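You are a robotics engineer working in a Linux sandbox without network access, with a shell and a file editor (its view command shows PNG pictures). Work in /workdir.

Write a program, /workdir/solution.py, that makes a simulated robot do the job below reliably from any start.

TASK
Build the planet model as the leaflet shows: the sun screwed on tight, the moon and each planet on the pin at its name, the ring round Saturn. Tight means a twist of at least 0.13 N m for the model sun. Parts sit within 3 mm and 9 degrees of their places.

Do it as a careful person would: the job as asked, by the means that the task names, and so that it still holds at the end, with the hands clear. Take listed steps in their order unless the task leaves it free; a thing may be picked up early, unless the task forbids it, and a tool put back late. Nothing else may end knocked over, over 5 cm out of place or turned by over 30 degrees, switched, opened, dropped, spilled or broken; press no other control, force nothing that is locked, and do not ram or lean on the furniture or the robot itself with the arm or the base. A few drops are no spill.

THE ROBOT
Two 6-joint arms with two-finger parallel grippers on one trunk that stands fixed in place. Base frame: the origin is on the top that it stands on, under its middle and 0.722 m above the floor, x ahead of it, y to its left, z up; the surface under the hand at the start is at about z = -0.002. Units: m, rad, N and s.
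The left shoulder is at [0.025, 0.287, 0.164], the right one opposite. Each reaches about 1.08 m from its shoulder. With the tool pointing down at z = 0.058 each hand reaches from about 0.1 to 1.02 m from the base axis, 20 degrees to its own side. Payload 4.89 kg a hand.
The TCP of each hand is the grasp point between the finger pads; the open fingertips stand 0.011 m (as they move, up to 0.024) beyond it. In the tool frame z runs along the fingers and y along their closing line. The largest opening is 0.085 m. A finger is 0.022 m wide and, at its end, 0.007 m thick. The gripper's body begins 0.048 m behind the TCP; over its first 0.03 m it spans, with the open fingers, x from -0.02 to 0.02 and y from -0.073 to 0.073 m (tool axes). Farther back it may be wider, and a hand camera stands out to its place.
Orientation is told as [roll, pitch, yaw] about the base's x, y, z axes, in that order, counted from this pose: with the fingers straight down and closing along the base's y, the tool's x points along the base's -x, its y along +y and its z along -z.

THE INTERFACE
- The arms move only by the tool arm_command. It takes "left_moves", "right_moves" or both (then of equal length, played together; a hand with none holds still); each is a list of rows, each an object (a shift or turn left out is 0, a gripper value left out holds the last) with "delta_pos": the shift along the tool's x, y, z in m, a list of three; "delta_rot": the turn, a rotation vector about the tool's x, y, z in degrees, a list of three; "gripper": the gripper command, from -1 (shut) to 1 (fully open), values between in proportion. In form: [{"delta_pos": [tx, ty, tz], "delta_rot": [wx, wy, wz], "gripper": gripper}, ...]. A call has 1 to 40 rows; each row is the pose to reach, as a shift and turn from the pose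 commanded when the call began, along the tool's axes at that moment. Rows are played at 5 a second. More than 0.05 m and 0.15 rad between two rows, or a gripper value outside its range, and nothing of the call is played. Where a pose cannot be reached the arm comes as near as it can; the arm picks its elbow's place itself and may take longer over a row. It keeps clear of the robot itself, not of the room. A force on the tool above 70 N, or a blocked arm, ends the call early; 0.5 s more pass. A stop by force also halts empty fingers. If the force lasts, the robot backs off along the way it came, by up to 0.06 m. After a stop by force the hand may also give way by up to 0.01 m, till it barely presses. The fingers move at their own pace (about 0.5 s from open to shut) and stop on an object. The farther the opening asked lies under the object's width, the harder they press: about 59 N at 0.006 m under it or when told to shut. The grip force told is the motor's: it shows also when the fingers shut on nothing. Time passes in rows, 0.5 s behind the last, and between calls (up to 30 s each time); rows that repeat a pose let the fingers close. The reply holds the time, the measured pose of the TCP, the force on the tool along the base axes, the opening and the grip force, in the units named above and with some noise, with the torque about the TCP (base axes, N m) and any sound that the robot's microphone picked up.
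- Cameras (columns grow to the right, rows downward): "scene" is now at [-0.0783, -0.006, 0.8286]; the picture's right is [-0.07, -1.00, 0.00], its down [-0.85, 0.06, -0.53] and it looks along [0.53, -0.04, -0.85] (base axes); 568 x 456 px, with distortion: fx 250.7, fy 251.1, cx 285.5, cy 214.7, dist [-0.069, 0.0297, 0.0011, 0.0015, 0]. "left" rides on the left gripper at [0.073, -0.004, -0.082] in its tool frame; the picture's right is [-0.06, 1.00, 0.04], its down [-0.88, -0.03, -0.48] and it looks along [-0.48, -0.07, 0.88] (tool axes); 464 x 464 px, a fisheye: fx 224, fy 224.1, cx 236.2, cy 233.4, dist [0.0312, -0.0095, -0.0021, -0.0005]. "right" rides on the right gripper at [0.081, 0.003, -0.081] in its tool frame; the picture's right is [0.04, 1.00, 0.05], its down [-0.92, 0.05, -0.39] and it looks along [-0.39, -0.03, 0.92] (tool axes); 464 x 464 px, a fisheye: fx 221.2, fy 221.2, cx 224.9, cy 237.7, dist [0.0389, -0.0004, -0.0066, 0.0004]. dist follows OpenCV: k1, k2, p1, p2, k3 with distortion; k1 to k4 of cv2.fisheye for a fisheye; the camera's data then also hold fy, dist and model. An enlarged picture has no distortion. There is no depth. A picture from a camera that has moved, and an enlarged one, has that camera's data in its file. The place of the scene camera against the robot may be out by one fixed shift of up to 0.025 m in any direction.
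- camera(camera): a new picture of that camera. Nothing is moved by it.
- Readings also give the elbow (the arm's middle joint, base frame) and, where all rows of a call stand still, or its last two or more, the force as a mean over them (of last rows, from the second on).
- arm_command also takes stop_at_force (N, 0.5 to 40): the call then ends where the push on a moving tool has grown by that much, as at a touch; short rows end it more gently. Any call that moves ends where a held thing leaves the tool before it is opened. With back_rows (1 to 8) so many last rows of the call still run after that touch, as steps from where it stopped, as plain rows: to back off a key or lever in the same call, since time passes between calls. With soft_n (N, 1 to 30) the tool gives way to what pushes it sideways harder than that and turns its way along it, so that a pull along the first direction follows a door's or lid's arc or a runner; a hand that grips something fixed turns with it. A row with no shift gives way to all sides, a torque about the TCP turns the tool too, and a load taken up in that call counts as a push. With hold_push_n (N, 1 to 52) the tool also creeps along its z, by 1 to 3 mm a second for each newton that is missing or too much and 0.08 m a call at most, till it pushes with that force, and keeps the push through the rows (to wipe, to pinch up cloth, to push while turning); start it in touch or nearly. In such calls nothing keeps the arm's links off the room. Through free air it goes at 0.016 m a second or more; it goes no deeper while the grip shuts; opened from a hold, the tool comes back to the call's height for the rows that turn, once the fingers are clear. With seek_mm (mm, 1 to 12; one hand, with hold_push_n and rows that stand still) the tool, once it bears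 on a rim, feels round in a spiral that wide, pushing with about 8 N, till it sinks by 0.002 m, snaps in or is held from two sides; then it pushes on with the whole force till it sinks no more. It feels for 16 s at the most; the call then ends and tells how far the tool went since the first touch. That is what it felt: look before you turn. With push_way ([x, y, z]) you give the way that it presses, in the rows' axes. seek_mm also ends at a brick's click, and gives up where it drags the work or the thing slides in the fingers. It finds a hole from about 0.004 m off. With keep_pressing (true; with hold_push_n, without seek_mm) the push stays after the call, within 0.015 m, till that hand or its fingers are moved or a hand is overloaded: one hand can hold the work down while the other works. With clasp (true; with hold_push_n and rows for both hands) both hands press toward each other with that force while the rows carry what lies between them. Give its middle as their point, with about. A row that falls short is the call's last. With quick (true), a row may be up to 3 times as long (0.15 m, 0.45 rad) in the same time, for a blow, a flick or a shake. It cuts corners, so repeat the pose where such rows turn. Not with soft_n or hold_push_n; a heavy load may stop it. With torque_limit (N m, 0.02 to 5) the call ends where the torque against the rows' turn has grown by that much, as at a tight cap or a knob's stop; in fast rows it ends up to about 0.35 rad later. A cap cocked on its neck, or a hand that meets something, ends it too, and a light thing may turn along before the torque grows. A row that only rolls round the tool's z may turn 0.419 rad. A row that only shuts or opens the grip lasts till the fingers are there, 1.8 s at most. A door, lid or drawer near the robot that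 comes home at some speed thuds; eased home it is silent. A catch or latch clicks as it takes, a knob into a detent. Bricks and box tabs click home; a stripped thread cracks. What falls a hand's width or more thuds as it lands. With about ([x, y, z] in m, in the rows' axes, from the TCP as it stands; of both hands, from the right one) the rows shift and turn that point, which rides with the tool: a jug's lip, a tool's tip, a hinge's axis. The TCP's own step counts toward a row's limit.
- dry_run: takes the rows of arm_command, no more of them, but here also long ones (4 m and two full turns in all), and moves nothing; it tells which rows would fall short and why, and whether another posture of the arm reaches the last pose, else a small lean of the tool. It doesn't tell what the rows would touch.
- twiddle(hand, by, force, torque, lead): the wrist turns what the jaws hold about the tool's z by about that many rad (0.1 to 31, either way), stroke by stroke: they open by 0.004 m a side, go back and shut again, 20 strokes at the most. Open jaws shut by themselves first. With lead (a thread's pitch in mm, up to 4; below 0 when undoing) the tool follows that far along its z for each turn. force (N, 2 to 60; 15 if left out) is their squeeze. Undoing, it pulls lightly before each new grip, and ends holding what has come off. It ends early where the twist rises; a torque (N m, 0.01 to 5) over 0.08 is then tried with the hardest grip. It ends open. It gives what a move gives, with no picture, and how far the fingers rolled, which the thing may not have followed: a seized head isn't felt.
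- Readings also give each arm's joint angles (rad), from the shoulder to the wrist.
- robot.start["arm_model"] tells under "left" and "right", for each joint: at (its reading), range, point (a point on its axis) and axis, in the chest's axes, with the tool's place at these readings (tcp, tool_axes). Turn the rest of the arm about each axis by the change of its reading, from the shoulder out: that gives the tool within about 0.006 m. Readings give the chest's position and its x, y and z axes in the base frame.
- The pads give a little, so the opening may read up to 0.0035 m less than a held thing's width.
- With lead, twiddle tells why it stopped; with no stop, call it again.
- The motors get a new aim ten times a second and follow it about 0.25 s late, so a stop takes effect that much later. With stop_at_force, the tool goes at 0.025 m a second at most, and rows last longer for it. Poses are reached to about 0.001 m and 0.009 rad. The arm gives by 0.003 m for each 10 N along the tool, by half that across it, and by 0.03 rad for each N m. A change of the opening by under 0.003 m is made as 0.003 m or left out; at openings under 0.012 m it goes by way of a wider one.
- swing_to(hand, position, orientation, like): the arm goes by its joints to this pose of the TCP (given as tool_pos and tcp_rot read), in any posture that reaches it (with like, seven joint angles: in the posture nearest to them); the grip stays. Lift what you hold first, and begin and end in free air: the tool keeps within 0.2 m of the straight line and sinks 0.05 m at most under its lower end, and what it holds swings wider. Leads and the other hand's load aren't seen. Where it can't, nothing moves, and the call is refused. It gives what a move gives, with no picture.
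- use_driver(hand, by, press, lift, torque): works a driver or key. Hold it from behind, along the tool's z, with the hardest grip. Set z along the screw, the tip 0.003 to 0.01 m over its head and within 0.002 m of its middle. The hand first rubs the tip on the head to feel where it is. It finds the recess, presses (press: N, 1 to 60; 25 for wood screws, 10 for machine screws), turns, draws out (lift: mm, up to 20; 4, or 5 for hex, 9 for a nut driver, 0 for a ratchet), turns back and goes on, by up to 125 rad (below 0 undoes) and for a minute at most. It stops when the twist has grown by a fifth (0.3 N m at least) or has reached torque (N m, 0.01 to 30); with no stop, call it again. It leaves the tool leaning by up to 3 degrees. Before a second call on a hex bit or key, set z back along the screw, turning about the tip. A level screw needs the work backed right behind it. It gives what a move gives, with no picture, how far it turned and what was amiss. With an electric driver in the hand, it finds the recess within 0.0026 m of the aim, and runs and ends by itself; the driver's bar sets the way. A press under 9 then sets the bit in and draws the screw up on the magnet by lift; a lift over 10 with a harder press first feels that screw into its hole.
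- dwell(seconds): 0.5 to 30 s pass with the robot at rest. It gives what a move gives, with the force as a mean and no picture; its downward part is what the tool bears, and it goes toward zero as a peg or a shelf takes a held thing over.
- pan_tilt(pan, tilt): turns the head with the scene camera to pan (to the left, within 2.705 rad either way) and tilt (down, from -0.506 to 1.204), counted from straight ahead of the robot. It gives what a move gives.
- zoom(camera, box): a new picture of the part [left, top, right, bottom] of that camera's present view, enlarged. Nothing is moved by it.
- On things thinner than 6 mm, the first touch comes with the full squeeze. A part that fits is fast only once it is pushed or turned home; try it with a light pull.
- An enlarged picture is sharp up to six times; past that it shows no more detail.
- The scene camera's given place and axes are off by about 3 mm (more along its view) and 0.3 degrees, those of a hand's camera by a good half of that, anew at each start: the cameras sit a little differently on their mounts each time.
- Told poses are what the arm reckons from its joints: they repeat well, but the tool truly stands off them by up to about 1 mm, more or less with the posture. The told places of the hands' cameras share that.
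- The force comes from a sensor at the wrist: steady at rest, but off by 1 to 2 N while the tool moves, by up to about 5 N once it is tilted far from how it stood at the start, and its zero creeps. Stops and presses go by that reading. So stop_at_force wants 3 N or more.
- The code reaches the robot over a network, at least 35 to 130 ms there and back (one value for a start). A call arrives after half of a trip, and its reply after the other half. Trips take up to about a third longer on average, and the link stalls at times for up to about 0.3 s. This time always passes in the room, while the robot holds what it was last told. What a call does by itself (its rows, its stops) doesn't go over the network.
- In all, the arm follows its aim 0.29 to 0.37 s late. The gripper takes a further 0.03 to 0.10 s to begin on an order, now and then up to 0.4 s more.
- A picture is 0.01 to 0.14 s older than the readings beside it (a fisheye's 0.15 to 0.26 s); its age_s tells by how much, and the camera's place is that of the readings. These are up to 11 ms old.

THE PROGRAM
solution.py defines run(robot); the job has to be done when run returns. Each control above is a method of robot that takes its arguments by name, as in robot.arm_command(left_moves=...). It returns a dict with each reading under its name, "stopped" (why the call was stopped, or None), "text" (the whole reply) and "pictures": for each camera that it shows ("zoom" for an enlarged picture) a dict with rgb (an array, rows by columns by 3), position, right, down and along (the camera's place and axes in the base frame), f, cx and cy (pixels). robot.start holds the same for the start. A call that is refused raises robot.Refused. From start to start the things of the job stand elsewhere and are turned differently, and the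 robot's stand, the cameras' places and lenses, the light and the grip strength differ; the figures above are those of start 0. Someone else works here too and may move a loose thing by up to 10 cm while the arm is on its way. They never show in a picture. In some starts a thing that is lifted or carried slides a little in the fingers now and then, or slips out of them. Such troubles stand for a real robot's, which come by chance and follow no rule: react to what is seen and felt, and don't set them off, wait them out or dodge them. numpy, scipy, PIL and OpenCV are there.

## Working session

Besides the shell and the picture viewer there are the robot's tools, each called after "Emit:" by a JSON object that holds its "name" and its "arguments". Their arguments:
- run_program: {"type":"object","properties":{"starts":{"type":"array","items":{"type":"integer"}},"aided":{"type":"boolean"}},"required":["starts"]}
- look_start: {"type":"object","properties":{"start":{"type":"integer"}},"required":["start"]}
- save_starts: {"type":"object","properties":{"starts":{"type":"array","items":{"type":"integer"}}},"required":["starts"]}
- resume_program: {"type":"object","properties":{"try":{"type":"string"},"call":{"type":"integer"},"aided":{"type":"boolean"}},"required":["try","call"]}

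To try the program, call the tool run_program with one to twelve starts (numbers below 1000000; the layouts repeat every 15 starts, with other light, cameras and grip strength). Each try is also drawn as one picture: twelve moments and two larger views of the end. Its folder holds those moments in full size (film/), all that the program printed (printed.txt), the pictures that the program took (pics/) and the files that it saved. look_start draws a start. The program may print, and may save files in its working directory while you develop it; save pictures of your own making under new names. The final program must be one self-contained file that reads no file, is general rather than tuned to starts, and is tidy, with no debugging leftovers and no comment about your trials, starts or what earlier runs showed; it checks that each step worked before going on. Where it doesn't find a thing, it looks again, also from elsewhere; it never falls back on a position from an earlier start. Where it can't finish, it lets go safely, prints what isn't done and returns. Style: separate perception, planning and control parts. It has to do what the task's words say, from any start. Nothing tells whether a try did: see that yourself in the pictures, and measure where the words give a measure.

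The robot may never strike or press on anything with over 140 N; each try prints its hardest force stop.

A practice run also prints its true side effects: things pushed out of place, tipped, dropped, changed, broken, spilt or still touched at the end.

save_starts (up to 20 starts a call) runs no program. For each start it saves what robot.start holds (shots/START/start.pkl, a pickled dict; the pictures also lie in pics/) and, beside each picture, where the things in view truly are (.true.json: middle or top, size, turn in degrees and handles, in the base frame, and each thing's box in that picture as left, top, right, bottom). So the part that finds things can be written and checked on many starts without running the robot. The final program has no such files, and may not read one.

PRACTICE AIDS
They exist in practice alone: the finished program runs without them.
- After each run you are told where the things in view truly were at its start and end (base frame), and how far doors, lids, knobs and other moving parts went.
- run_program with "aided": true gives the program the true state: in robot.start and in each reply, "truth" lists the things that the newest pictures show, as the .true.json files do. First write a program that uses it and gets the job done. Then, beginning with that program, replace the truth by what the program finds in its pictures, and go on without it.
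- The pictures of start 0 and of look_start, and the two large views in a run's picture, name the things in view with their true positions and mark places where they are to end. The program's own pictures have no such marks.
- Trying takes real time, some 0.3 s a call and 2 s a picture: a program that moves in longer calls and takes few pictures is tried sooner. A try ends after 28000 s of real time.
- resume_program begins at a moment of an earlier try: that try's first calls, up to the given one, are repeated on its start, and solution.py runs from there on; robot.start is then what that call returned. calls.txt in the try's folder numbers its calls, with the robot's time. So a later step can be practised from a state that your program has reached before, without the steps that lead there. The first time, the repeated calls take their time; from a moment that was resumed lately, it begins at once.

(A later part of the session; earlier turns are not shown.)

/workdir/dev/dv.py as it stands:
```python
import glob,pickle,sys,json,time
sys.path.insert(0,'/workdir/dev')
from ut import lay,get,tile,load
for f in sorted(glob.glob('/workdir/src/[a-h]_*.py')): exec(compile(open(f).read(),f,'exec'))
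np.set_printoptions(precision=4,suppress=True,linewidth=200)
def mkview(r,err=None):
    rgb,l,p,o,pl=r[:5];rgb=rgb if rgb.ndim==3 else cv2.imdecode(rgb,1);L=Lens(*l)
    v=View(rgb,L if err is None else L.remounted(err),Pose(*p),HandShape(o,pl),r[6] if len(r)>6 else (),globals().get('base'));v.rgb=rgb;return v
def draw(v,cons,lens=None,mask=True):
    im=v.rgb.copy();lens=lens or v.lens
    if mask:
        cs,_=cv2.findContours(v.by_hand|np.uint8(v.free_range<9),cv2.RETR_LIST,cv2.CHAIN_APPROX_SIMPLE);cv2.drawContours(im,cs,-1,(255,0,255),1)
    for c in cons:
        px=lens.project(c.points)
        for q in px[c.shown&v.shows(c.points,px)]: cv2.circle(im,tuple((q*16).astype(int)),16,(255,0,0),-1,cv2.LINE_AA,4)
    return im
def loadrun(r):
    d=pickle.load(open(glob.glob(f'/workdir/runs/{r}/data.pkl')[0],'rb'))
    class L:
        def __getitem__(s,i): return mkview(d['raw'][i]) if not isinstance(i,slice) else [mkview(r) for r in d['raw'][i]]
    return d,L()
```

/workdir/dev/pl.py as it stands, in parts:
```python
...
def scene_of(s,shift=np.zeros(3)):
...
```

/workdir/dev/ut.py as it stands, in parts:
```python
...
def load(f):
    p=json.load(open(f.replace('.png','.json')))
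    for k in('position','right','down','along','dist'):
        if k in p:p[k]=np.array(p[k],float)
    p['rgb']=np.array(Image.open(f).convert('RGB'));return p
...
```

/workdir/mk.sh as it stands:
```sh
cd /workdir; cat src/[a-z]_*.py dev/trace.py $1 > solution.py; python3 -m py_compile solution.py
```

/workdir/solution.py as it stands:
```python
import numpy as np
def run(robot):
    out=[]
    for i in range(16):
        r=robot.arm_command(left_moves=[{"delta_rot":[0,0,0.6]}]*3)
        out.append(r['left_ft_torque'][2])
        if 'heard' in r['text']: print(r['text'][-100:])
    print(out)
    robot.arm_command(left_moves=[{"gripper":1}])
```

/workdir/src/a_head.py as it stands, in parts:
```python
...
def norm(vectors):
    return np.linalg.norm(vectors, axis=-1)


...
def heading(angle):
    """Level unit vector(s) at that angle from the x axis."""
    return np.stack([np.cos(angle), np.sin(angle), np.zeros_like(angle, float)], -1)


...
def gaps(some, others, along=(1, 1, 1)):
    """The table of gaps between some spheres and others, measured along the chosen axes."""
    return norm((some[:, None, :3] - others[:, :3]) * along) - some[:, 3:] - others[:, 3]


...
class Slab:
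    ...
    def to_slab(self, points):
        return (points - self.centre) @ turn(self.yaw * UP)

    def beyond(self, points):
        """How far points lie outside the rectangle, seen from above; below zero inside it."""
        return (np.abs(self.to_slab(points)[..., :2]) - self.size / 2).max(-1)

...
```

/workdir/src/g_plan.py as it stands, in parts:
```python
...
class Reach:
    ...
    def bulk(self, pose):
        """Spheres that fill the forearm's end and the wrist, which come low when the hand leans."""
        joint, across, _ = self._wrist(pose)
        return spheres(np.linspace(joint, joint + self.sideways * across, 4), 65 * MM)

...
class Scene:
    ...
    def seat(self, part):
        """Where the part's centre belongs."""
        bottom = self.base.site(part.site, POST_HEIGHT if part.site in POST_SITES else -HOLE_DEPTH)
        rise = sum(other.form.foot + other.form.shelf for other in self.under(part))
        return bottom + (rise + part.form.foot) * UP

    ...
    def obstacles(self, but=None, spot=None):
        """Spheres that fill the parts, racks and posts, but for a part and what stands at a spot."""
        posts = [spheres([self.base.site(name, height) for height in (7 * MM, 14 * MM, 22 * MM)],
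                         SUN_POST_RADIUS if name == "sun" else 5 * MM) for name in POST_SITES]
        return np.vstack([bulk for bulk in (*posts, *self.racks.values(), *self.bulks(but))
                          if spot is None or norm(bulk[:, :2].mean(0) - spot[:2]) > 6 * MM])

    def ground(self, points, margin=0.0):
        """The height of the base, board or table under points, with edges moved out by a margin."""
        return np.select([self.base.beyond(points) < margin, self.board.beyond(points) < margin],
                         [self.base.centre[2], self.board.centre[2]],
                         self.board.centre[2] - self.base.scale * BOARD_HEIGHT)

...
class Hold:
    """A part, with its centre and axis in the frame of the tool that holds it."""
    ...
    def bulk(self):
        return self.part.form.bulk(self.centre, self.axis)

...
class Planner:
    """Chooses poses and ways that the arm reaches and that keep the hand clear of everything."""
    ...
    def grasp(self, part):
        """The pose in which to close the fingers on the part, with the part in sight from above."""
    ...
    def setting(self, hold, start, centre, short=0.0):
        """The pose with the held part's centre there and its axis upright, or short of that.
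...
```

```bash
cd /workdir; cat > /tmp/m.py <<'E'
__name__='x'
exec(open('/workdir/dev/pl.py').read())
rng=np.random.default_rng(0)
for s in map(int,sys.argv[1:]):
    sc=scene_of(s);pl=Planner(reach,sc,np.array([0.08,0,-0.082]));p=sc.parts[0];c0=p.centre.copy();o=''
    for a in np.arange(8)*np.pi/4:
        p.centre=c0+0.08*heading(a+sc.board.yaw)
        if gaps(p.bulk(),sc.obstacles(p,c0)).min()<0.003: o+=' -'; continue
        p.centre[2]=sc.ground(p.centre)+p.form.foot; off='*' if sc.board.beyond(p.centre)>0 else ''
        dist=norm((p.centre-reach.shoulder)*LEVEL)
        try:
            g=pl.grasp(p); q=pl.setting(Hold.of(g,p),g,sc.seat(p)); o+=f' {dist:.2f}{off}:{np.degrees(norm(g.lean)):.0f}'+('' if q else 'p')
        except Trouble: o+=f' {dist:.2f}{off}:NO'
    print(s,(sc.board.to_slab(c0)[:2]).round(2),o,flush=True)
E
(python3 /tmp/m.py 0 1 2 3 4 5 6 7 > /tmp/o1 &  python3 /tmp/m.py 8 9 10 11 12 13 14 >/tmp/o2; wait; cat /tmp/o1 /tmp/o2)
```

```text
0 [-0.33  0.01]  - - 1.00:22 1.05*:39 1.07*:49 1.05*:40 - -
1 [-0.34  0.03]  - - 1.01:25 1.06*:45 1.08*:NO 1.05*:43 - -
2 [-0.33  0.06]  - - 1.05:NO 1.10:NO 1.12*:NO 1.09:NO - -
3 [-0.34  0.04]  - - 0.98:17 1.03*:40 1.04*:36 1.01*:28 - -
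4 [-0.35  0.05]  - - 0.95:11 1.00*:22 1.01*:25 0.98*:18 0.92:3 -
5 [-0.3   0.03]  - - 1.03:30 1.08:NO 1.11*:NO 1.08:NO - -
6 [-0.32  0.02]  - - 0.97:15 1.02*:34 1.04*:34 1.01*:34 - -
7 [-0.34  0.05]  - - 1.06:NO 1.11*:NO 1.13*:NO 1.11*:NO 1.05:37 -
8 [-0.31  0.04]  - - 0.97:15 1.03:30 1.04*:37 1.02:27 - -
9 [-0.34  0.04]  - - 0.97:17 1.02*:37 1.04*:33 1.01*:25 - -
10 [-0.33  0.07]  - - 0.91:7 0.96:14 0.97*:15 0.94:12 0.88:0 -
11 [-0.31  0.04]  - - 0.97:17 1.03:30 1.04*:37 1.02:27 - -
12 [-0.33  0.05]  - - 1.02:40 1.08:50 1.09*:NO 1.07:46 - -
13 [-0.33  0.03]  - - 0.93:6 0.99:18 1.00*:25 0.97:15 - -
14 [-0.31  0.02]  - - - 1.02:30 1.04*:43 1.01:27 - -
```

```bash
cd /workdir; cat > /tmp/m.py <<'E'
__name__='x'
exec(open('/workdir/dev/pl.py').read())
rng=np.random.default_rng(0)
for s in map(int,sys.argv[1:]):
    sc=scene_of(s);pl=Planner(reach,sc,np.array([0.08,0,-0.082]));p=sc.parts[0];c0=p.centre.copy();o=[]
    while len(o)<8:
        p.centre=c0+rng.uniform(0.04,0.1)*heading(rng.uniform(0,7))
        if gaps(p.bulk(),sc.obstacles(p,c0)).min()<0.005 or sc.board.beyond(p.centre)>-0.012: continue
        dist=norm((p.centre-reach.shoulder)*LEVEL)
        try:
            g=pl.grasp(p); q=pl.setting(Hold.of(g,p),g,sc.seat(p)); o.append(f'{dist:.2f}:{np.degrees(norm(g.lean)):.0f}'+('' if q else 'p'))
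        except Trouble: o.append(f'{dist:.2f}:NO{sc.board.to_slab(p.centre)[:2].round(2)}')
    print(s,*sorted(o),flush=True)
E
(python3 /tmp/m.py 2 5 1 > /tmp/o1 &  python3 /tmp/m.py 7 12 0 >/tmp/o2; wait; cat /tmp/o1 /tmp/o2); python3 -c "
import pickle,numpy as np;np.set_printoptions(precision=3,suppress=True)
m=pickle.load(open('shots/0/start.pkl','rb'))['arm_model']
for s in m:
  if s in('left','right'): print(s);print(np.c_[m[s]['at'],m[s]['range'],m[s]['point'],m[s]['axis']],m[s]['tcp'])"; python3 -c "
import json
for s in (2,5,7,12): print([ (t['centre'],t['size'],t['yaw']) for t in json.load(open(f'/workdir/lay/{s}.json')) if t['name']=='leaflet'])"
```

```text
2 1.03:31 1.06:48 1.07:46 1.08:51 1.09:NO[-0.37 -0.01] 1.09:NO[-0.38 -0.01] 1.10:NO[-0.38  0.12] 1.10:NO[-0.38  0.12]
5 1.06:39 1.06:43 1.06:45 1.06:46 1.07:46 1.07:48 1.07:48 1.07:49
1 1.00:22 1.01:24 1.01:25 1.02:30 1.03:30 1.03:31 1.04:33 1.04:36
7 1.01:28 1.03:31 1.04:36 1.07:45 1.07:46 1.07:50 1.07:51 1.07:NO[-0.35  0.1 ]
12 0.97:14 1.00:23 1.00:28 1.03:30 1.04:36 1.04:36 1.04:36 1.06:42
0 0.99:21 1.00:22 1.01:24 1.01:24 1.01:25 1.01:25 1.02:27 1.02:27
left
[[ 0.26  -2.967  2.967  0.06   0.42   0.     0.     0.    -1.   ]
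 [ 0.112 -1.658  1.955  0.025  0.287  0.     0.257  0.967  0.   ]
 [ 0.     0.     0.     0.025  0.287  0.     0.     0.     0.   ]
 [ 1.663  0.035  2.862  0.104  0.401  0.422  0.257  0.967  0.   ]
 [ 1.774 -1.152  4.765  0.475  0.302  0.343 -0.257 -0.967  0.   ]
 [ 1.57  -2.967  2.967  0.442  0.18   0.343  0.967 -0.257 -0.001]
 [ 0.258 -3.054  3.054  0.539  0.154  0.243  0.001  0.001  1.   ]] [0.5387, 0.1539, 0.1008]
right
[[ 0.158 -2.967  2.967  0.06  -0.42   0.     0.     0.     1.   ]
 [-0.239 -1.658  1.955  0.038 -0.284  0.    -0.158  0.988  0.   ]
 [ 0.     0.     0.     0.038 -0.284  0.     0.     0.     0.   ]
 [ 2.019  0.035  2.862 -0.041 -0.429  0.413 -0.158  0.988  0.   ]
 [ 1.782 -1.152  4.765  0.338 -0.368  0.332  0.158 -0.988  0.   ]
 [ 1.569 -2.967  2.967  0.318 -0.243  0.332 -0.988 -0.158 -0.002]
 [ 0.159 -3.054  3.054  0.417 -0.227  0.232  0.001  0.002 -1.   ]] [0.4171, -0.2267, 0.0896]
[([0.271, -0.337, 0.128], [0.42, 0.193, 0.265], 137.0)]
[([0.225, -0.318, 0.124], [0.42, 0.193, 0.265], 118.0)]
[([0.249, -0.343, 0.123], [0.42, 0.193, 0.265], 125.0)]
[([0.22, -0.292, 0.125], [0.42, 0.193, 0.265], 121.0)]
```

```bash
cd /workdir; cat dev/x_fault.py; sh mk.sh dev/x_fault.py
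```

```text
def experiment(st, robot):
    rng = np.random.default_rng(int(robot.start['left_tool_pos'][0] * 1e5) + 1)
    names = [p.name for p in kit_parts(1)]
    todo = list(rng.choice(names, 3, replace=False))
    follow = Arm.follow; insert = Builder.insert; armed = []
    def ins(self, part, pose):
        if part.name in todo: todo.remove(part.name); armed.append(part)
        return insert(self, part, pose)
    def fol(self, poses, **o):
        if not armed: return follow(self, poses, **o)
        part = armed.pop(); poses = poses[:40]; start = self.pose; k = rng.integers(0, len(poses) - 2)
        rows = [{"delta_pos": start.to_tool(p.pos).tolist(), "delta_rot": np.degrees(rotation_vector(start.axes.T @ p.axes)).tolist()} for p in poses]
        rows[k]['gripper'] = 2 * (part.form.width + 0.008) / FULL_OPENING - 1; rows[k + 2]['gripper'] = -1
        print('FAULT', part.name); st['P']('FAULT', part.name, k, len(poses))
        return self._play(rows)
    Builder.insert = ins; Arm.follow = fol
```

Emit:
{"name": "run_program", "arguments": {"starts": [75,77,79,83], "aided": true}}

```text
start 75: the program ran to its end; ended at 1167 s after 598 calls; force stops 0; side effects: none; picture: runs/031_start75/film.png
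truly, at the start (base frame, m): model mercury middle [0.608, -0.243, 0.021], turned 45.0 degrees; model venus middle [0.351, 0.07, 0.024], turned -82.0 degrees; model earth middle [0.593, -0.322, 0.025], turned 155.0 degrees; model moon middle [0.235, 0.115, 0.019], turned 24.0 degrees; model mars middle [0.676, -0.327, 0.022], turned -71.0 degrees; long rod middle [0.511, -0.341, 0.049], turned 27.0 degrees; model jupiter middle [0.315, 0.114, 0.034], turned 70.0 degrees; long rod middle [0.207, 0.031, 0.049], turned -94.0 degrees; model saturn middle [0.641, -0.283, 0.03], turned 129.0 degrees; planet ring middle [0.288, 0.049, 0.016], turned -65.0 degrees; short rod middle [0.541, -0.377, 0.036], turned 153.0 degrees; model uranus middle [0.56, -0.282, 0.027], turned -149.0 degrees; short rod middle [0.237, -0.006, 0.036], turned 173.0 degrees; model neptune middle [0.277, 0.161, 0.026], turned -135.0 degrees; model sun middle [0.636, -0.386, 0.03], turned -135.0 degrees; planet model base middle [0.418, -0.137, 0.028], turned 129.0 degrees
truly, at the end (base frame, m): model mercury middle [0.496, -0.167, 0.05], turned 37.0 degrees; model venus middle [0.415, -0.206, 0.053], turned -82.0 degrees; model earth middle [0.454, -0.136, 0.054], turned -92.0 degrees; model moon middle [0.464, -0.093, 0.048], turned 16.0 degrees; model mars middle [0.384, -0.163, 0.052], turned -123.0 degrees; long rod middle [0.423, -0.084, 0.05], turned 26.0 degrees; model jupiter middle [0.315, 0.114, 0.034], turned 70.0 degrees; long rod middle [0.343, -0.112, 0.05], turned -94.0 degrees; model saturn middle [0.641, -0.283, 0.03], turned 129.0 degrees; planet ring middle [0.288, 0.049, 0.016], turned -65.0 degrees; short rod middle [0.541, -0.377, 0.036], turned 159.0 degrees;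 model uranus middle [0.56, -0.282, 0.027], turned -149.0 degrees; short rod middle [0.387, -0.031, 0.038], turned 174.0 degrees; model neptune middle [0.277, 0.161, 0.026], turned -135.0 degrees; model sun middle [0.491, -0.229, 0.066], turned -57.0 degrees; leaflet middle [0.17, -0.239, 0.13], turned 128.0 degrees
FAULT Mars
Trouble: Mars is not between the fingers.
FAULT the rod of Neptune
Trouble: the rod of Neptune is not between the fingers.
Trouble: the rod of Neptune is nowhere to be seen.
Trouble: the arm did not get to its goal (None).
Stopped: the base of the model is nowhere to be seen.
Not mounted: the rod of Uranus, the rod of Neptune, Jupiter, Saturn, Uranus, Neptune, the ring.

start 77: the program ran to its end; ended at 3368 s after 1514 calls; force stops 0; side effects: sky neptune on the floor; picture: runs/031_start77/film.png
truly, at the start (base frame, m): model mercury middle [0.301, 0.116, 0.019], turned -8.0 degrees; model venus middle [0.67, -0.346, 0.023], turned -161.0 degrees; model earth middle [0.422, 0.067, 0.024], turned -95.0 degrees; model moon middle [0.686, -0.264, 0.018], turned 165.0 degrees; model mars middle [0.757, -0.352, 0.021], turned 60.0 degrees; long rod middle [0.584, -0.364, 0.049], turned -36.0 degrees; model jupiter middle [0.385, 0.114, 0.033], turned 96.0 degrees; long rod middle [0.301, -0.01, 0.049], turned -88.0 degrees; model saturn middle [0.72, -0.306, 0.029], turned 129.0 degrees; planet ring middle [0.358, 0.047, 0.014], turned 136.0 degrees; short rod middle [0.27, 0.028, 0.035], turned 141.0 degrees; model uranus middle [0.636, -0.304, 0.026], turned 44.0 degrees; short rod middle [0.615, -0.403, 0.035], turned -167.0 degrees; model neptune middle [0.345, 0.164, 0.025], turned -91.0 degrees; model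 sun middle [0.664, -0.427, 0.029], turned 74.0 degrees; leaflet middle [0.272, -0.337, 0.128], turned 138.0 degrees
truly, at the end (base frame, m): model mercury middle [0.569, -0.181, 0.05], turned -95.0 degrees; model venus middle [0.484, -0.221, 0.053], turned -162.0 degrees; model earth middle [0.525, -0.148, 0.054], turned -159.0 degrees; model moon middle [0.536, -0.102, 0.048], turned 158.0 degrees; model mars middle [0.452, -0.175, 0.052], turned 59.0 degrees; long rod middle [0.493, -0.093, 0.051], turned -38.0 degrees; model jupiter middle [0.493, -0.093, 0.105], turned -85.0 degrees; long rod middle [0.409, -0.122, 0.051], turned -82.0 degrees; model saturn middle [0.494, -0.14, 0.042], turned -176.0 degrees; planet ring middle [0.358, 0.047, 0.014], turned 136.0 degrees; short rod middle [0.38, -0.061, 0.037], turned 142.0 degrees; model uranus middle [0.455, -0.037, 0.071], turned 44.0 degrees; short rod middle [0.455, -0.037, 0.037], turned -168.0 degrees; model neptune middle [0.715, 0.077, -0.71], turned 76.0 degrees; model sun middle [0.564, -0.245, 0.067], turned 104.0 degrees; leaflet middle [0.272, -0.337, 0.128], turned 138.0 degrees
FAULT Mercury
Trouble: Mercury is not between the fingers.
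FAULT Jupiter
Trouble: Jupiter is not between the fingers.
FAULT Saturn
Trouble: Saturn is not between the fingers.
Trouble: the hand cannot get at Saturn.
Trouble: the hand cannot get at Saturn.
Trouble: the hand cannot get at Saturn.
Trouble: the hand cannot get at Saturn.
Trouble: the hand cannot get at Saturn.
Trouble: the hand cannot get at Saturn.
Trouble: the hand cannot get at Saturn.
Trouble: the hand cannot get at Saturn.
Trouble: the arm did not get to its goal (stopped in row 8 (left hand): the held thing left the tool; the commanded pose is now the measured one).
Trouble: the arm did not get to its goal (stopped in row 16 (left hand): the held thing left the tool; the commanded pose is now the measured one).
Trouble: Neptune is nowhere to be seen.
Trouble: the hand cannot get at Saturn.
Trouble: the hand cannot get at Saturn.
Trouble: the hand cannot get at Saturn.
Trouble: the hand cannot get at Saturn.
Trouble: Saturn is not where it was.
Trouble: the hand cannot get at Saturn.
Trouble: Saturn is not where it was.
Trouble: the hand cannot get at Saturn.
Trouble: the hand cannot get at Saturn.
Trouble: Neptune is nowhere to be seen.
Stopped: the base of the model is nowhere to be seen.
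Not mounted: Saturn, Neptune, the ring.

start 79: the program ran to its end; ended at 1152 s after 591 calls; force stops 0; side effects: none; picture: runs/031_start79/film.png
truly, at the start (base frame, m): model mercury middle [0.153, 0.155, 0.019], turned 113.0 degrees; model venus middle [0.588, -0.228, 0.022], turned -21.0 degrees; model earth middle [0.278, 0.129, 0.023], turned -158.0 degrees; model moon middle [0.589, -0.146, 0.018], turned 32.0 degrees; model mars middle [0.673, -0.219, 0.021], turned 168.0 degrees; long rod middle [0.508, -0.26, 0.048], turned -61.0 degrees; model jupiter middle [0.234, 0.167, 0.032], turned 139.0 degrees; long rod middle [0.544, -0.292, 0.048], turned -132.0 degrees; model saturn middle [0.629, -0.181, 0.028], turned 139.0 degrees; planet ring middle [0.217, 0.097, 0.014], turned 126.0 degrees; short rod middle [0.138, 0.065, 0.035], turned -149.0 degrees; model uranus middle [0.187, 0.209, 0.025], turned 160.0 degrees; short rod middle [0.174, 0.034, 0.035], turned 15.0 degrees; model neptune middle [0.548, -0.193, 0.025], turned 178.0 degrees; model sun middle [0.629, -0.318, 0.029], turned -95.0 degrees; planet model base middle [0.379, -0.07, 0.027], turned 139.0 degrees
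truly, at the end (base frame, m): model mercury middle [0.463, -0.086, 0.049], turned 117.0 degrees; model venus middle [0.387, -0.14, 0.052], turned -21.0 degrees; model earth middle [0.414, -0.062, 0.053], turned 41.0 degrees; model moon middle [0.418, -0.017, 0.047], turned 31.0 degrees; model mars middle [0.349, -0.102, 0.051], turned 168.0 degrees; long rod middle [0.375, -0.014, 0.05], turned -60.0 degrees; model jupiter middle [0.375, -0.015, 0.103], turned 139.0 degrees; long rod middle [0.299, -0.057, 0.049], turned -132.0 degrees; model saturn middle [0.299, -0.057, 0.099], turned 139.0 degrees; planet ring middle [0.299, -0.058, 0.098], turned 126.0 degrees; short rod middle [0.329, 0.032, 0.036], turned -127.0 degrees; model uranus middle [0.329, 0.033, 0.069], turned 166.0 degrees; short rod middle [0.26, -0.003, 0.036], turned 23.0 degrees; model neptune middle [0.26, -0.003, 0.069], turned 179.0 degrees; model sun middle [0.469, -0.15, 0.066], turned 96.0 degrees; planet model base middle [0.381, -0.072, 0.027], turned 138.0 degrees
FAULT Earth
Trouble: Earth is not between the fingers.
FAULT the rod of Uranus
Trouble: the rod of Uranus is not between the fingers.
FAULT the ring
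Trouble: the ring is not between the fingers.
The planet model is built.

start 83: the program ran to its end; ended at 2997 s after 1149 calls; force stops 0; side effects: none; picture: runs/031_start83/film.png
truly, at the start (base frame, m): model mercury middle [0.244, 0.147, 0.016], turned 134.0 degrees; model venus middle [0.598, -0.245, 0.019], turned -139.0 degrees; model earth middle [0.634, -0.285, 0.02], turned 59.0 degrees; model moon middle [0.645, -0.203, 0.015], turned 142.0 degrees; model mars middle [0.719, -0.286, 0.018], turned 39.0 degrees; long rod middle [0.55, -0.308, 0.045], turned -76.0 degrees; model jupiter middle [0.326, 0.149, 0.03], turned 132.0 degrees; long rod middle [0.219, 0.059, 0.045], turned 100.0 degrees; model saturn middle [0.68, -0.243, 0.026], turned 132.0 degrees; planet ring middle [0.303, 0.082, 0.011], turned 122.0 degrees; short rod middle [0.251, 0.023, 0.032], turned -131.0 degrees; model uranus middle [0.284, 0.196, 0.022], turned 168.0 degrees; short rod middle [0.582, -0.344, 0.032], turned -51.0 degrees; model neptune middle [0.365, 0.106, 0.022], turned 162.0 degrees; model sun middle [0.639, -0.349, 0.026], turned -168.0 degrees; leaflet middle [0.265, -0.338, 0.125], turned 135.0 degrees
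truly, at the end (base frame, m): model mercury middle [0.525, -0.129, 0.046], turned 141.0 degrees; model venus middle [0.443, -0.173, 0.049], turned -116.0 degrees; model earth middle [0.478, -0.099, 0.05], turned -15.0 degrees; model moon middle [0.487, -0.054, 0.045], turned 134.0 degrees; model mars middle [0.409, -0.13, 0.048], turned 36.0 degrees; long rod middle [0.445, -0.047, 0.047], turned -76.0 degrees; model jupiter middle [0.445, -0.046, 0.1], turned 132.0 degrees; long rod middle [0.378, -0.111, 0.026], turned 23.0 degrees; model saturn middle [0.68, -0.243, 0.026], turned 132.0 degrees; planet ring middle [0.303, 0.082, 0.011], turned 122.0 degrees; short rod middle [0.404, 0.005, 0.034], turned -131.0 degrees; model uranus middle [0.404, 0.005, 0.067], turned -177.0 degrees; short rod middle [0.332, -0.022, 0.034], turned -51.0 degrees; model neptune middle [0.332, -0.022, 0.066], turned 162.0 degrees; model sun middle [0.523, -0.192, 0.063], turned -16.0 degrees; planet model base middle [0.444, -0.104, 0.024], turned 132.0 degrees
FAULT sun
Trouble: sun is not between the fingers.
Trouble: sun is not where it was.
FAULT the rod of Saturn
Trouble: the rod of Saturn is not between the fingers.
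Trouble: the hand cannot get at the rod of Saturn.
Trouble: the hand cannot get at the rod of Saturn.
Trouble: the hand cannot get at the rod of Saturn.
Trouble: the hand cannot get at the rod of Saturn.
Trouble: the hand cannot get at the rod of Saturn.
Trouble: the hand cannot get at the rod of Saturn.
Trouble: the hand cannot get at the rod of Saturn.
Trouble: the hand cannot get at the rod of Saturn.
Trouble: the hand cannot get at the rod of Saturn.
Trouble: the hand cannot get at the rod of Saturn.
Trouble: the hand cannot get at the rod of Saturn.
Trouble: the hand cannot get at the rod of Saturn.
Trouble: the hand cannot get at the rod of Saturn.
Trouble: the hand cannot get at the rod of Saturn.
Trouble: the hand cannot get at the rod of Saturn.
Trouble: the hand cannot get at the rod of Saturn.
Trouble: the hand cannot get at the rod of Saturn.
Not mounted: the rod of Saturn, Saturn, the ring.
```

```bash
cd /workdir; ls; ls runs | tail -20; wc -l src/*; cat mk.sh; cat dev/x_fault.py
```

```text
__pycache__
dev
lay
mk.sh
mont.py
pics
runs
shots
solution.py
src
src_v1
start0
tl.py
024_start62
024_start63
024_start64
024_start65
024_start66
024_start67
028_start67
028_start68
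028_start69
028_start70
028_start71
028_start72
028_start73
028_start74
029_start66
030_start73
031_start75
031_start77
031_start79
031_start83
  224 src/a_head.py
  290 src/b_kit.py
   82 src/c_hand.py
  167 src/d_view.py
  119 src/e_base.py
  189 src/f_parts.py
  322 src/g_plan.py
  151 src/h_control.py
  397 src/i_job.py
 1941 total
cd /workdir; cat src/[a-z]_*.py dev/trace.py $1 > solution.py; python3 -m py_compile solution.py


def experiment(st, robot):
    rng = np.random.default_rng(int(robot.start['left_tool_pos'][0] * 1e5) + 1)
    names = [p.name for p in kit_parts(1)]
    todo = list(rng.choice(names, 3, replace=False))
    follow = Arm.follow; insert = Builder.insert; armed = []
    def ins(self, part, pose):
        if part.name in todo: todo.remove(part.name); armed.append(part)
        return insert(self, part, pose)
    def fol(self, poses, **o):
        if not armed: return follow(self, poses, **o)
        part = armed.pop(); poses = poses[:40]; start = self.pose; k = rng.integers(0, len(poses) - 2)
        rows = [{"delta_pos": start.to_tool(p.pos).tolist(), "delta_rot": np.degrees(rotation_vector(start.axes.T @ p.axes)).tolist()} for p in poses]
        rows[k]['gripper'] = 2 * (part.form.width + 0.008) / FULL_OPENING - 1; rows[k + 2]['gripper'] = -1
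        print('FAULT', part.name); st['P']('FAULT', part.name, k, len(poses))
        return self._play(rows)
    Builder.insert = ins; Arm.follow = fol
```

```bash
cd /workdir; cat src/i_job.py
```

```text
# ======================================================================================
# The job: finding things
# ======================================================================================

class Scout:
    """Carries the camera about and keeps the scene up to date."""
    WORK_CENTRE = np.array([0.45, -0.05, 0.0])
    STRAY = 2.5 * MM    # how far a mounted part may seem to be from its seat

    def __init__(self, rig):
        self.rig, self.eye, self.reach = rig, rig.eye, rig.reach

    @property
    def scene(self):
        return self.rig.scene

    def viewpoint(self, target, height, side, tilt=0.0):
        """A pose over the target with the camera on one side of it, counted from outward."""
        towards = bearing(self.reach.outward(target)) + side
        pos = target + height * (UP + np.tan(tilt) * heading(towards))
        pose = self.reach.nearest(tilted(pos, towards + np.pi, -tilt))
        if self.rig.planner:
            rise = max(0.0, -self.rig.planner.headroom(pose, self.rig.hand))
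            pose = self.rig.planner.above(pose, rise)
        return self.reach.unwound(pose)

    def look(self, target, radius, but=None):
        """A view of the target, in which the base and all parts but one may hide things."""
        return self.eye.look(target, radius, self.scene.bulks(but), self.scene.base)

    def look_round(self, target, radius, height, sides, tilt=0.0, at=None):
        """Views of the target, or of a part at it, from those of the sides that the arm gets to."""
        views = []
        for side in sides:
            try:
                pose = self.viewpoint(target, height, side, tilt)
                if not self.eye.covers(pose, target):
                    pose = self.viewpoint(target, height, side)
                self.rig.travel(pose)
                views.append(self.look(target, radius, at) if at else self.eye.look(target, radius))
            except Trouble:
                continue
        return views

    def find_base(self):
        """The base, a view of it, and wide views of what is round it."""
        for shift, side in (((0, 0, 0), 1.6), ((0.1, 0.25, 0), 2.6), ((0.2, -0.15, 0), -1.6)):
            near = self.WORK_CENTRE + shift
            wide = self.look_round(near, 0.4, 0.33, [side])
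            rough = spot_base(wide, near)
            views = self.look_round(rough.centre, 0.19, 0.25, [1.6])
            base = recognise_base(views, rough)
            if base:
                return base, views, wide + [self.eye.look(base.centre, 0.45)]
        raise Trouble("the base of the model is nowhere to be seen")

    def explore(self):
        """Find the base, true the camera on it, and find the board and the parts."""
        base, views, wide = self.find_base()
        views += self.look_round(base.centre, 0.13, 0.12, (0.4, 2.6), tilt=0.45)
        views += self.look_round(base.centre, 0.09, 0.08, (3.6, 5.7, 1.5))
        base, self.eye.mount_error = calibrate(views, base)
        self.rig.scene = Scene(base, find_board(wide, base), kit_parts(base.scale))
        self.rig.planner = Planner(self.reach, self.scene, self.eye.place)
        self.survey()

    def survey(self):
        """Find the parts that wait in their racks, the large ones first."""
        scene, views = self.scene, []
        for end in (-1, 1):
            middle = scene.board.to_room([0.34 * end * scene.board.size[0], 0, 0])
            views += self.look_round(middle, 0.15, 0.17, (0.4, 1.9, 4.5)[::end])
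        spots = grid(scene.board.centre, 0.45, 2 * MM)
        spots = spots[(scene.board.beyond(spots) < 0) & (scene.base.beyond(spots) > 0)]
        waiting = [part for part in scene.parts if not part.mounted]
        for part in sorted(waiting, key=lambda part: -part.form.radius - part.form.foot):
            seen = find_racked(views, part, spots)
            if seen:
                part.centre, part.axis = seen.centre, UP
                spot = seen.centre * LEVEL + scene.board.centre * UP
                scene.racks[part] = part.form.rack_bulk(spot, heading(scene.board.yaw))
                spots = spots[norm(spots - spot) > part.form.radius + 5 * MM]

    def stations(self, first):
        """Spots from over which the board and the table in reach round it can be searched."""
        board = self.scene.board
        spots = board.to_room(list(product((-0.55, -0.33, -0.11, 0.11, 0.33, 0.55),
                                           (-0.3, -0.1, 0.1, 0.3), [0])))
        spots = [spot for spot in spots if board.beyond(spot) < 0 or self.rig.gets_over(spot)]
        return [first, *sorted(spots, key=lambda spot: norm(spot - first) + board.beyond(spot))]

    def search(self, part):
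        """Find a part that is not where it was: first near there, then all over."""
        scene = self.scene
        last = scene.board.centre if part.centre is None else part.centre
        known = [replace(part, centre=last),
                 replace(part, centre=scene.seat(part) + 3 * MM * UP, axis=UP)]
        part.centre = None
        for station in self.stations(last * LEVEL + scene.board.centre * UP):
            views = self.look_round(station, 0.16, 0.22, (0.4, 1.9, 4.5), at=part)
            spots = scene.open_spots(station, 0.18, 3 * MM)
            sightings = [find_racked(views, part, spots), find_fallen(views, part, spots),
                         *(find_near(views, guess, 4 * MM, 4 * MM) for guess in known)]
            for seen in sorted(filter(None, sightings), key=lambda seen: -seen.merit):
                if self.examine(part, seen):
                    part.doubtful, part.tumbled = False, type(part.form) is Ball
                    return
        raise Trouble(f"{part.name} is nowhere to be seen")

    def examine(self, part, seen):
        """Take a close look from all round at how the part lies; returns whether it is there."""
        def believe(seen):
            found = seen and replace(part, centre=seen.centre, axis=seen.axis)
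            found = found and self.scene.may_be(found)
            part.centre, part.axis = (seen.centre, seen.axis) if found else (None, UP)
            return found

        if not believe(seen):
            return False
        views = self.look_round(part.middle, part.form.extent + 8 * MM, 0.06,
                                (3.6, 5.2, 0.4, 2.0), tilt=0.35, at=part)
        return believe(find_lie(views, part))

    def sight_part(self, part):
        """Look at the part from where the hand hovers; returns how far it is from where it was."""
        view = self.look(part.centre, part.form.extent + 13 * MM, part)
        seen = find_near([view], part, 8 * MM, 0)
        if not seen:
            raise Trouble(f"{part.name} is not where it was")
        shift, part.centre = seen.centre - part.centre, seen.centre
        return shift

    def sight_hold(self):
        """Look at how the part lies between the pads."""
        hold, pose = self.rig.hold, self.rig.arm.pose
        part = hold.part
        view = self.eye.look(pose.to_room(hold.centre), part.form.extent + 11 * MM)
        part.centre, part.axis = view.pose.to_room(hold.centre), view.pose.axes @ hold.axis
        seen = find_held(view, part)
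        if seen:
            part.centre, part.axis = seen.centre, seen.axis
            self.rig.hold = Hold.of(view.pose, part)
        if norm(self.rig.hold.centre - hold.centre) > 4 * MM:
            raise Trouble(f"{part.name} has slid far in the fingers")

    def sight_underside(self):
        """Show the held ball to the other hand's camera, to see which way its hole points."""
        rig, hold, watching = self.rig, self.rig.hold, self.rig.WATCHING
        centre = watching.to_room(-1.2 * rig.idle_eye.place)
        lean = 0.8 * heading(watching.yaw + np.pi / 2)
        poses = [self.reach.unwound(Pose(centre, watching.yaw + roll, lean))
                 for roll in (-0.5, 0.5, np.pi - 0.5, np.pi + 0.5)]
        poses = [pose.placing(hold.centre, centre) for pose in sorted(poses, key=lambda pose: pose.yaw)]
        rig.travel(poses[0])
        rig.idle_arm.go(watching)
        sightings = []
        try:
            for pose in poses:
                rig.arm.go(pose)
                view = rig.idle_eye.look(centre, hold.part.form.radius + 12 * MM)
                seen = find_shown(view, replace(hold.part, centre=centre))
                sightings.append(seen and replace(seen, axis=seen.axis @ rig.arm.pose.axes))
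        finally:
            rig.idle_arm.go(rig.PARKED)
        seen = best_of(sightings)
        if seen:
            rig.hold = replace(hold, axis=seen.axis)

    def sight_base(self, part):
        """Look at the base round the part's site, from where the hand hovers."""
        scene = self.scene
        base = track_base([self.look(scene.base.site(part.site), 0.07)], scene.base)
        if not base:
            self.inspect()
            raise Trouble("the base was not seen where it had been")
        scene.move_base(base)

    def check_seat(self, part):
        self.sight_base(part)
        self.sight_part(part)
        if norm(part.centre - self.scene.seat(part)) > self.STRAY:
            raise Trouble(f"{part.name} does not sit in its place")

    def inspect(self):
        """Look the model over; a part that is off its seat counts as mounted no longer."""
        scene = self.scene
        views = self.look_round(scene.base.centre, 0.17, 0.2, (4.5, 0.4, 1.9))
        base = track_base(views, scene.base)
        if not base:
            base, views, wide = self.find_base()
            views += self.look_round(base.centre, 0.17, 0.2, (4.5, 0.4, 1.9))
            centre = base.centre * LEVEL + scene.base.centre * UP
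            base = track_base(views, replace(base, centre=centre, size=scene.base.size))
            if not base:
                raise Trouble("the views of the base do not agree")
            scene.board = find_board(wide, base)
        scene.move_base(base)
        for site in SITES:
            for part in reversed(scene.parts):
                if part.site == site and part.centre is not None and scene.at_seat(part):
                    seen = find_near(views, part, 3 * MM, 2 * MM)
                    if seen and norm(seen.centre - scene.seat(part)) < self.STRAY:
                        break
                    part.mounted, part.doubtful = False, True


# ======================================================================================
# The job: mounting the parts
# ======================================================================================

class Builder:
    """Mounts the parts one by one, and takes up again what goes wrong."""
    TOUCH, PUSH, SEATING = 7.0, 15.0, 21.0      # N
    SNUG, TIGHT, HOME = 0.08, 0.2, 0.32         # N m
    STROKE = 4.2                                # rad
    PROBES = np.array([(0, 0, 0), (1.5, 0, 0), (-1.5, 0, 0), (3, 0, 0), (-3, 0, 0), (0, 1.5, 0),
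                       (0, -1.5, 0)]) * MM
    ROUNDS, ATTEMPTS = 2, 9

    def __init__(self, rig, scout):
        self.rig, self.scout, self.arm = rig, scout, rig.arm
        self.scene, self.planner = rig.scene, rig.planner

    def holds(self, part):
        return abs(self.arm.opening - part.form.width + MM) < 3 * MM

    def check_grip(self, part):
        if not self.holds(part):
            raise Trouble(f"{part.name} is not between the fingers")

    def grip(self, part):
        arm, planner = self.arm, self.planner
        grasp = planner.grasp(part)
        self.rig.travel(planner.above(grasp))
        arm.set_opening(part.form.width + planner.JAW_GAP)
        grasp = grasp.moved(self.scout.sight_part(part))
        if arm.go(planner.above(grasp, UNSEATED), grasp, stride=5 * MM, stop_at_force=self.TOUCH):
            if norm(arm.pose.pos - grasp.pos) > 2 * MM:
                raise Trouble(f"the hand met something on its way to {part.name}")
        else:
            arm.settle(grasp)
        self.rig.hold = Hold.of(arm.pose, part)
        arm.set_opening(0)
        self.check_grip(part)

    def let_go(self, part):
        self.rig.hold = None
        self.arm.set_opening(part.form.width + self.planner.JAW_GAP)
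        self.arm.go(self.planner.above(self.arm.pose), stride=0.015)

    def park(self, part, nested=False):
        """Leave the held part on a free spot of the board or in a nest, to take it anew."""
        arm, hold, scene = self.arm, self.rig.hold, self.scene
        part.centre = arm.pose.to_room(hold.centre)
        pose = self.planner.parking(hold, arm.pose,
                                    scene.nests() if nested else [scene.free_spot(part)])
        self.rig.travel(self.planner.above(pose, 20 * MM))
        arm.go(pose.moved(-10 * MM * UP), stride=MM, stop_at_force=4)
        part.centre, part.axis = arm.pose.to_room(hold.centre), arm.pose.axes @ hold.axis
        part.doubtful |= not nested
        self.let_go(part)

    def insert(self, part, pose):
        """Carry the part onto its pin or into its hole; where it misses, lift it and try beside."""
        arm, engagement = self.arm, part.form.engagement
        self.rig.travel(self.planner.above(pose))
        self.check_grip(part)
        self.scout.sight_hold()
        self.scout.sight_base(part)
        home = self.rig.hold.righted(pose.yaw, self.scene.seat(part))

        def engaged():
            return arm.pose.pos[2] - home.pos[2] < (0.7 if part.screwed else 0.45) * engagement

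        for probe in self.PROBES @ turn(home.yaw * UP).T:
            entry = home.moved(probe + (engagement + 4 * MM) * UP)
            arm.go(entry, stride=0.012)
            arm.settle(entry)
            self.check_grip(part)
            arm.go(home.moved(probe - 3 * MM * UP), stride=1.2 * MM, stop_at_force=self.TOUCH)
            if not engaged():
                arm.press_down(self.PUSH, 2)
            self.check_grip(part)
            if engaged():
                return
            arm.go(arm.pose.moved((engagement + 6 * MM) * UP), stride=4 * MM)
        raise Trouble(f"{part.name} does not go onto its place")

    def screw_on(self, part):
        """Turn the sun down its thread stroke by stroke, then tighten it in small steps."""
        arm = self.arm
        over = self.scene.seat(part) + (fingertip_reach(part.form.width) - 8 * MM) * UP
        wound = Pose(over, bearing(self.rig.reach.outward(over)) + 2.5)
        snug = False
        for _ in range(10):
            arm.set_opening(part.form.width + self.planner.JAW_GAP)
            arm.go(Pose(over, arm.pose.yaw), wound)
            arm.settle(wound)
            arm.rest()
            slack = arm.twist
            arm.set_opening(0)
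            self.check_grip(part)
            if snug and self.tighten(slack):
                return
            arm.press_down(5, 1)
            lead = THREAD_PITCH * self.STROKE / (2 * np.pi)
            unwound = replace(arm.pose.moved(-lead * UP), yaw=wound.yaw - self.STROKE)
            snug = arm.follow(arm.pose.steps_to(unwound, 1, 0.11), torque_limit=self.SNUG)
        raise Trouble("the sun does not get tight")

    def tighten(self, slack):
        """Turn on in small steps, to the thread's stop at most; returns whether the sun is tight."""
        arm = self.arm
        for step in range(60):
            arm.follow([replace(arm.pose, yaw=arm.pose.yaw - 0.01)] * 3)
            twist = arm.twist - slack
            if twist > self.HOME or (step > 5 and twist < 0.03):
                break
        return twist > self.TIGHT

    def advance(self, part):
        """Mount the part, or else bring it to where it can be taken better."""
        arm = self.arm
        if part.centre is None or part.doubtful:
            self.scout.search(part)
        self.grip(part)
        if not self.scene.at_seat(part):
            arm.go(self.planner.above(arm.pose, UNSEATED), stride=4 * MM)
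            self.check_grip(part)
            if part.tumbled and self.rig.hold.axis[2] < 0:
                self.scout.sight_underside()
            pose = self.planner.setting(self.rig.hold, arm.pose, self.scene.seat(part))
            if pose is None:
                self.park(part, nested=type(part.form) is Ball)
                return
            self.insert(part, pose)
        self.rig.hold = None
        part.centre, part.axis = self.scene.seat(part), UP
        if part.screwed:
            self.screw_on(part)
        else:
            arm.press_down(self.SEATING, 2)
        self.let_go(part)
        self.scout.check_seat(part)
        part.mounted = True

    def free_hand(self, part):
        """Open the hand; what it still holds is set down first."""
        arm, hold = self.arm, self.rig.hold
        arm.rest()
        if hold and arm.opening > 2.5 * MM:
            try:
                arm.go(self.planner.above(arm.pose, UNSEATED), stride=5 * MM)
                return self.park(part)
            except Trouble:
                arm.go(arm.pose.moved(-arm.pose.pos * UP), stride=4 * MM, stop_at_force=4)
        if hold:
            part.centre = arm.pose.to_room(hold.centre)
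        return self.let_go(part)

    def mount(self, part):
        for _ in range(self.ATTEMPTS):
            if part.mounted or not all(other.mounted for other in self.scene.under(part)):
                return
            try:
                self.advance(part)
            except Trouble as trouble:
                print(f"Trouble: {trouble}.")
                if part.centre is None:
                    return
                part.doubtful = True
                self.free_hand(part)
                self.arm.set_opening(FULL_OPENING)
                self.scout.inspect()

    def build(self):
        for _ in range(self.ROUNDS):
            for part in self.scene.parts:
                self.mount(part)
            self.arm.set_opening(FULL_OPENING)
            self.scout.inspect()
            if all(part.mounted for part in self.scene.parts):
                return


def run(robot):
    rig = Rig(robot)
    scout = Scout(rig)
    try:
        rig.raise_arms()
        scout.explore()
        Builder(rig, scout).build()
    except Trouble as trouble:
        print(f"Stopped: {trouble}.")
    parts = rig.scene.parts if rig.scene else kit_parts(1.0)
    missing = [part.name for part in parts if not part.mounted]
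    print(f"Not mounted: {', '.join(missing)}." if missing else "The planet model is built.")
```

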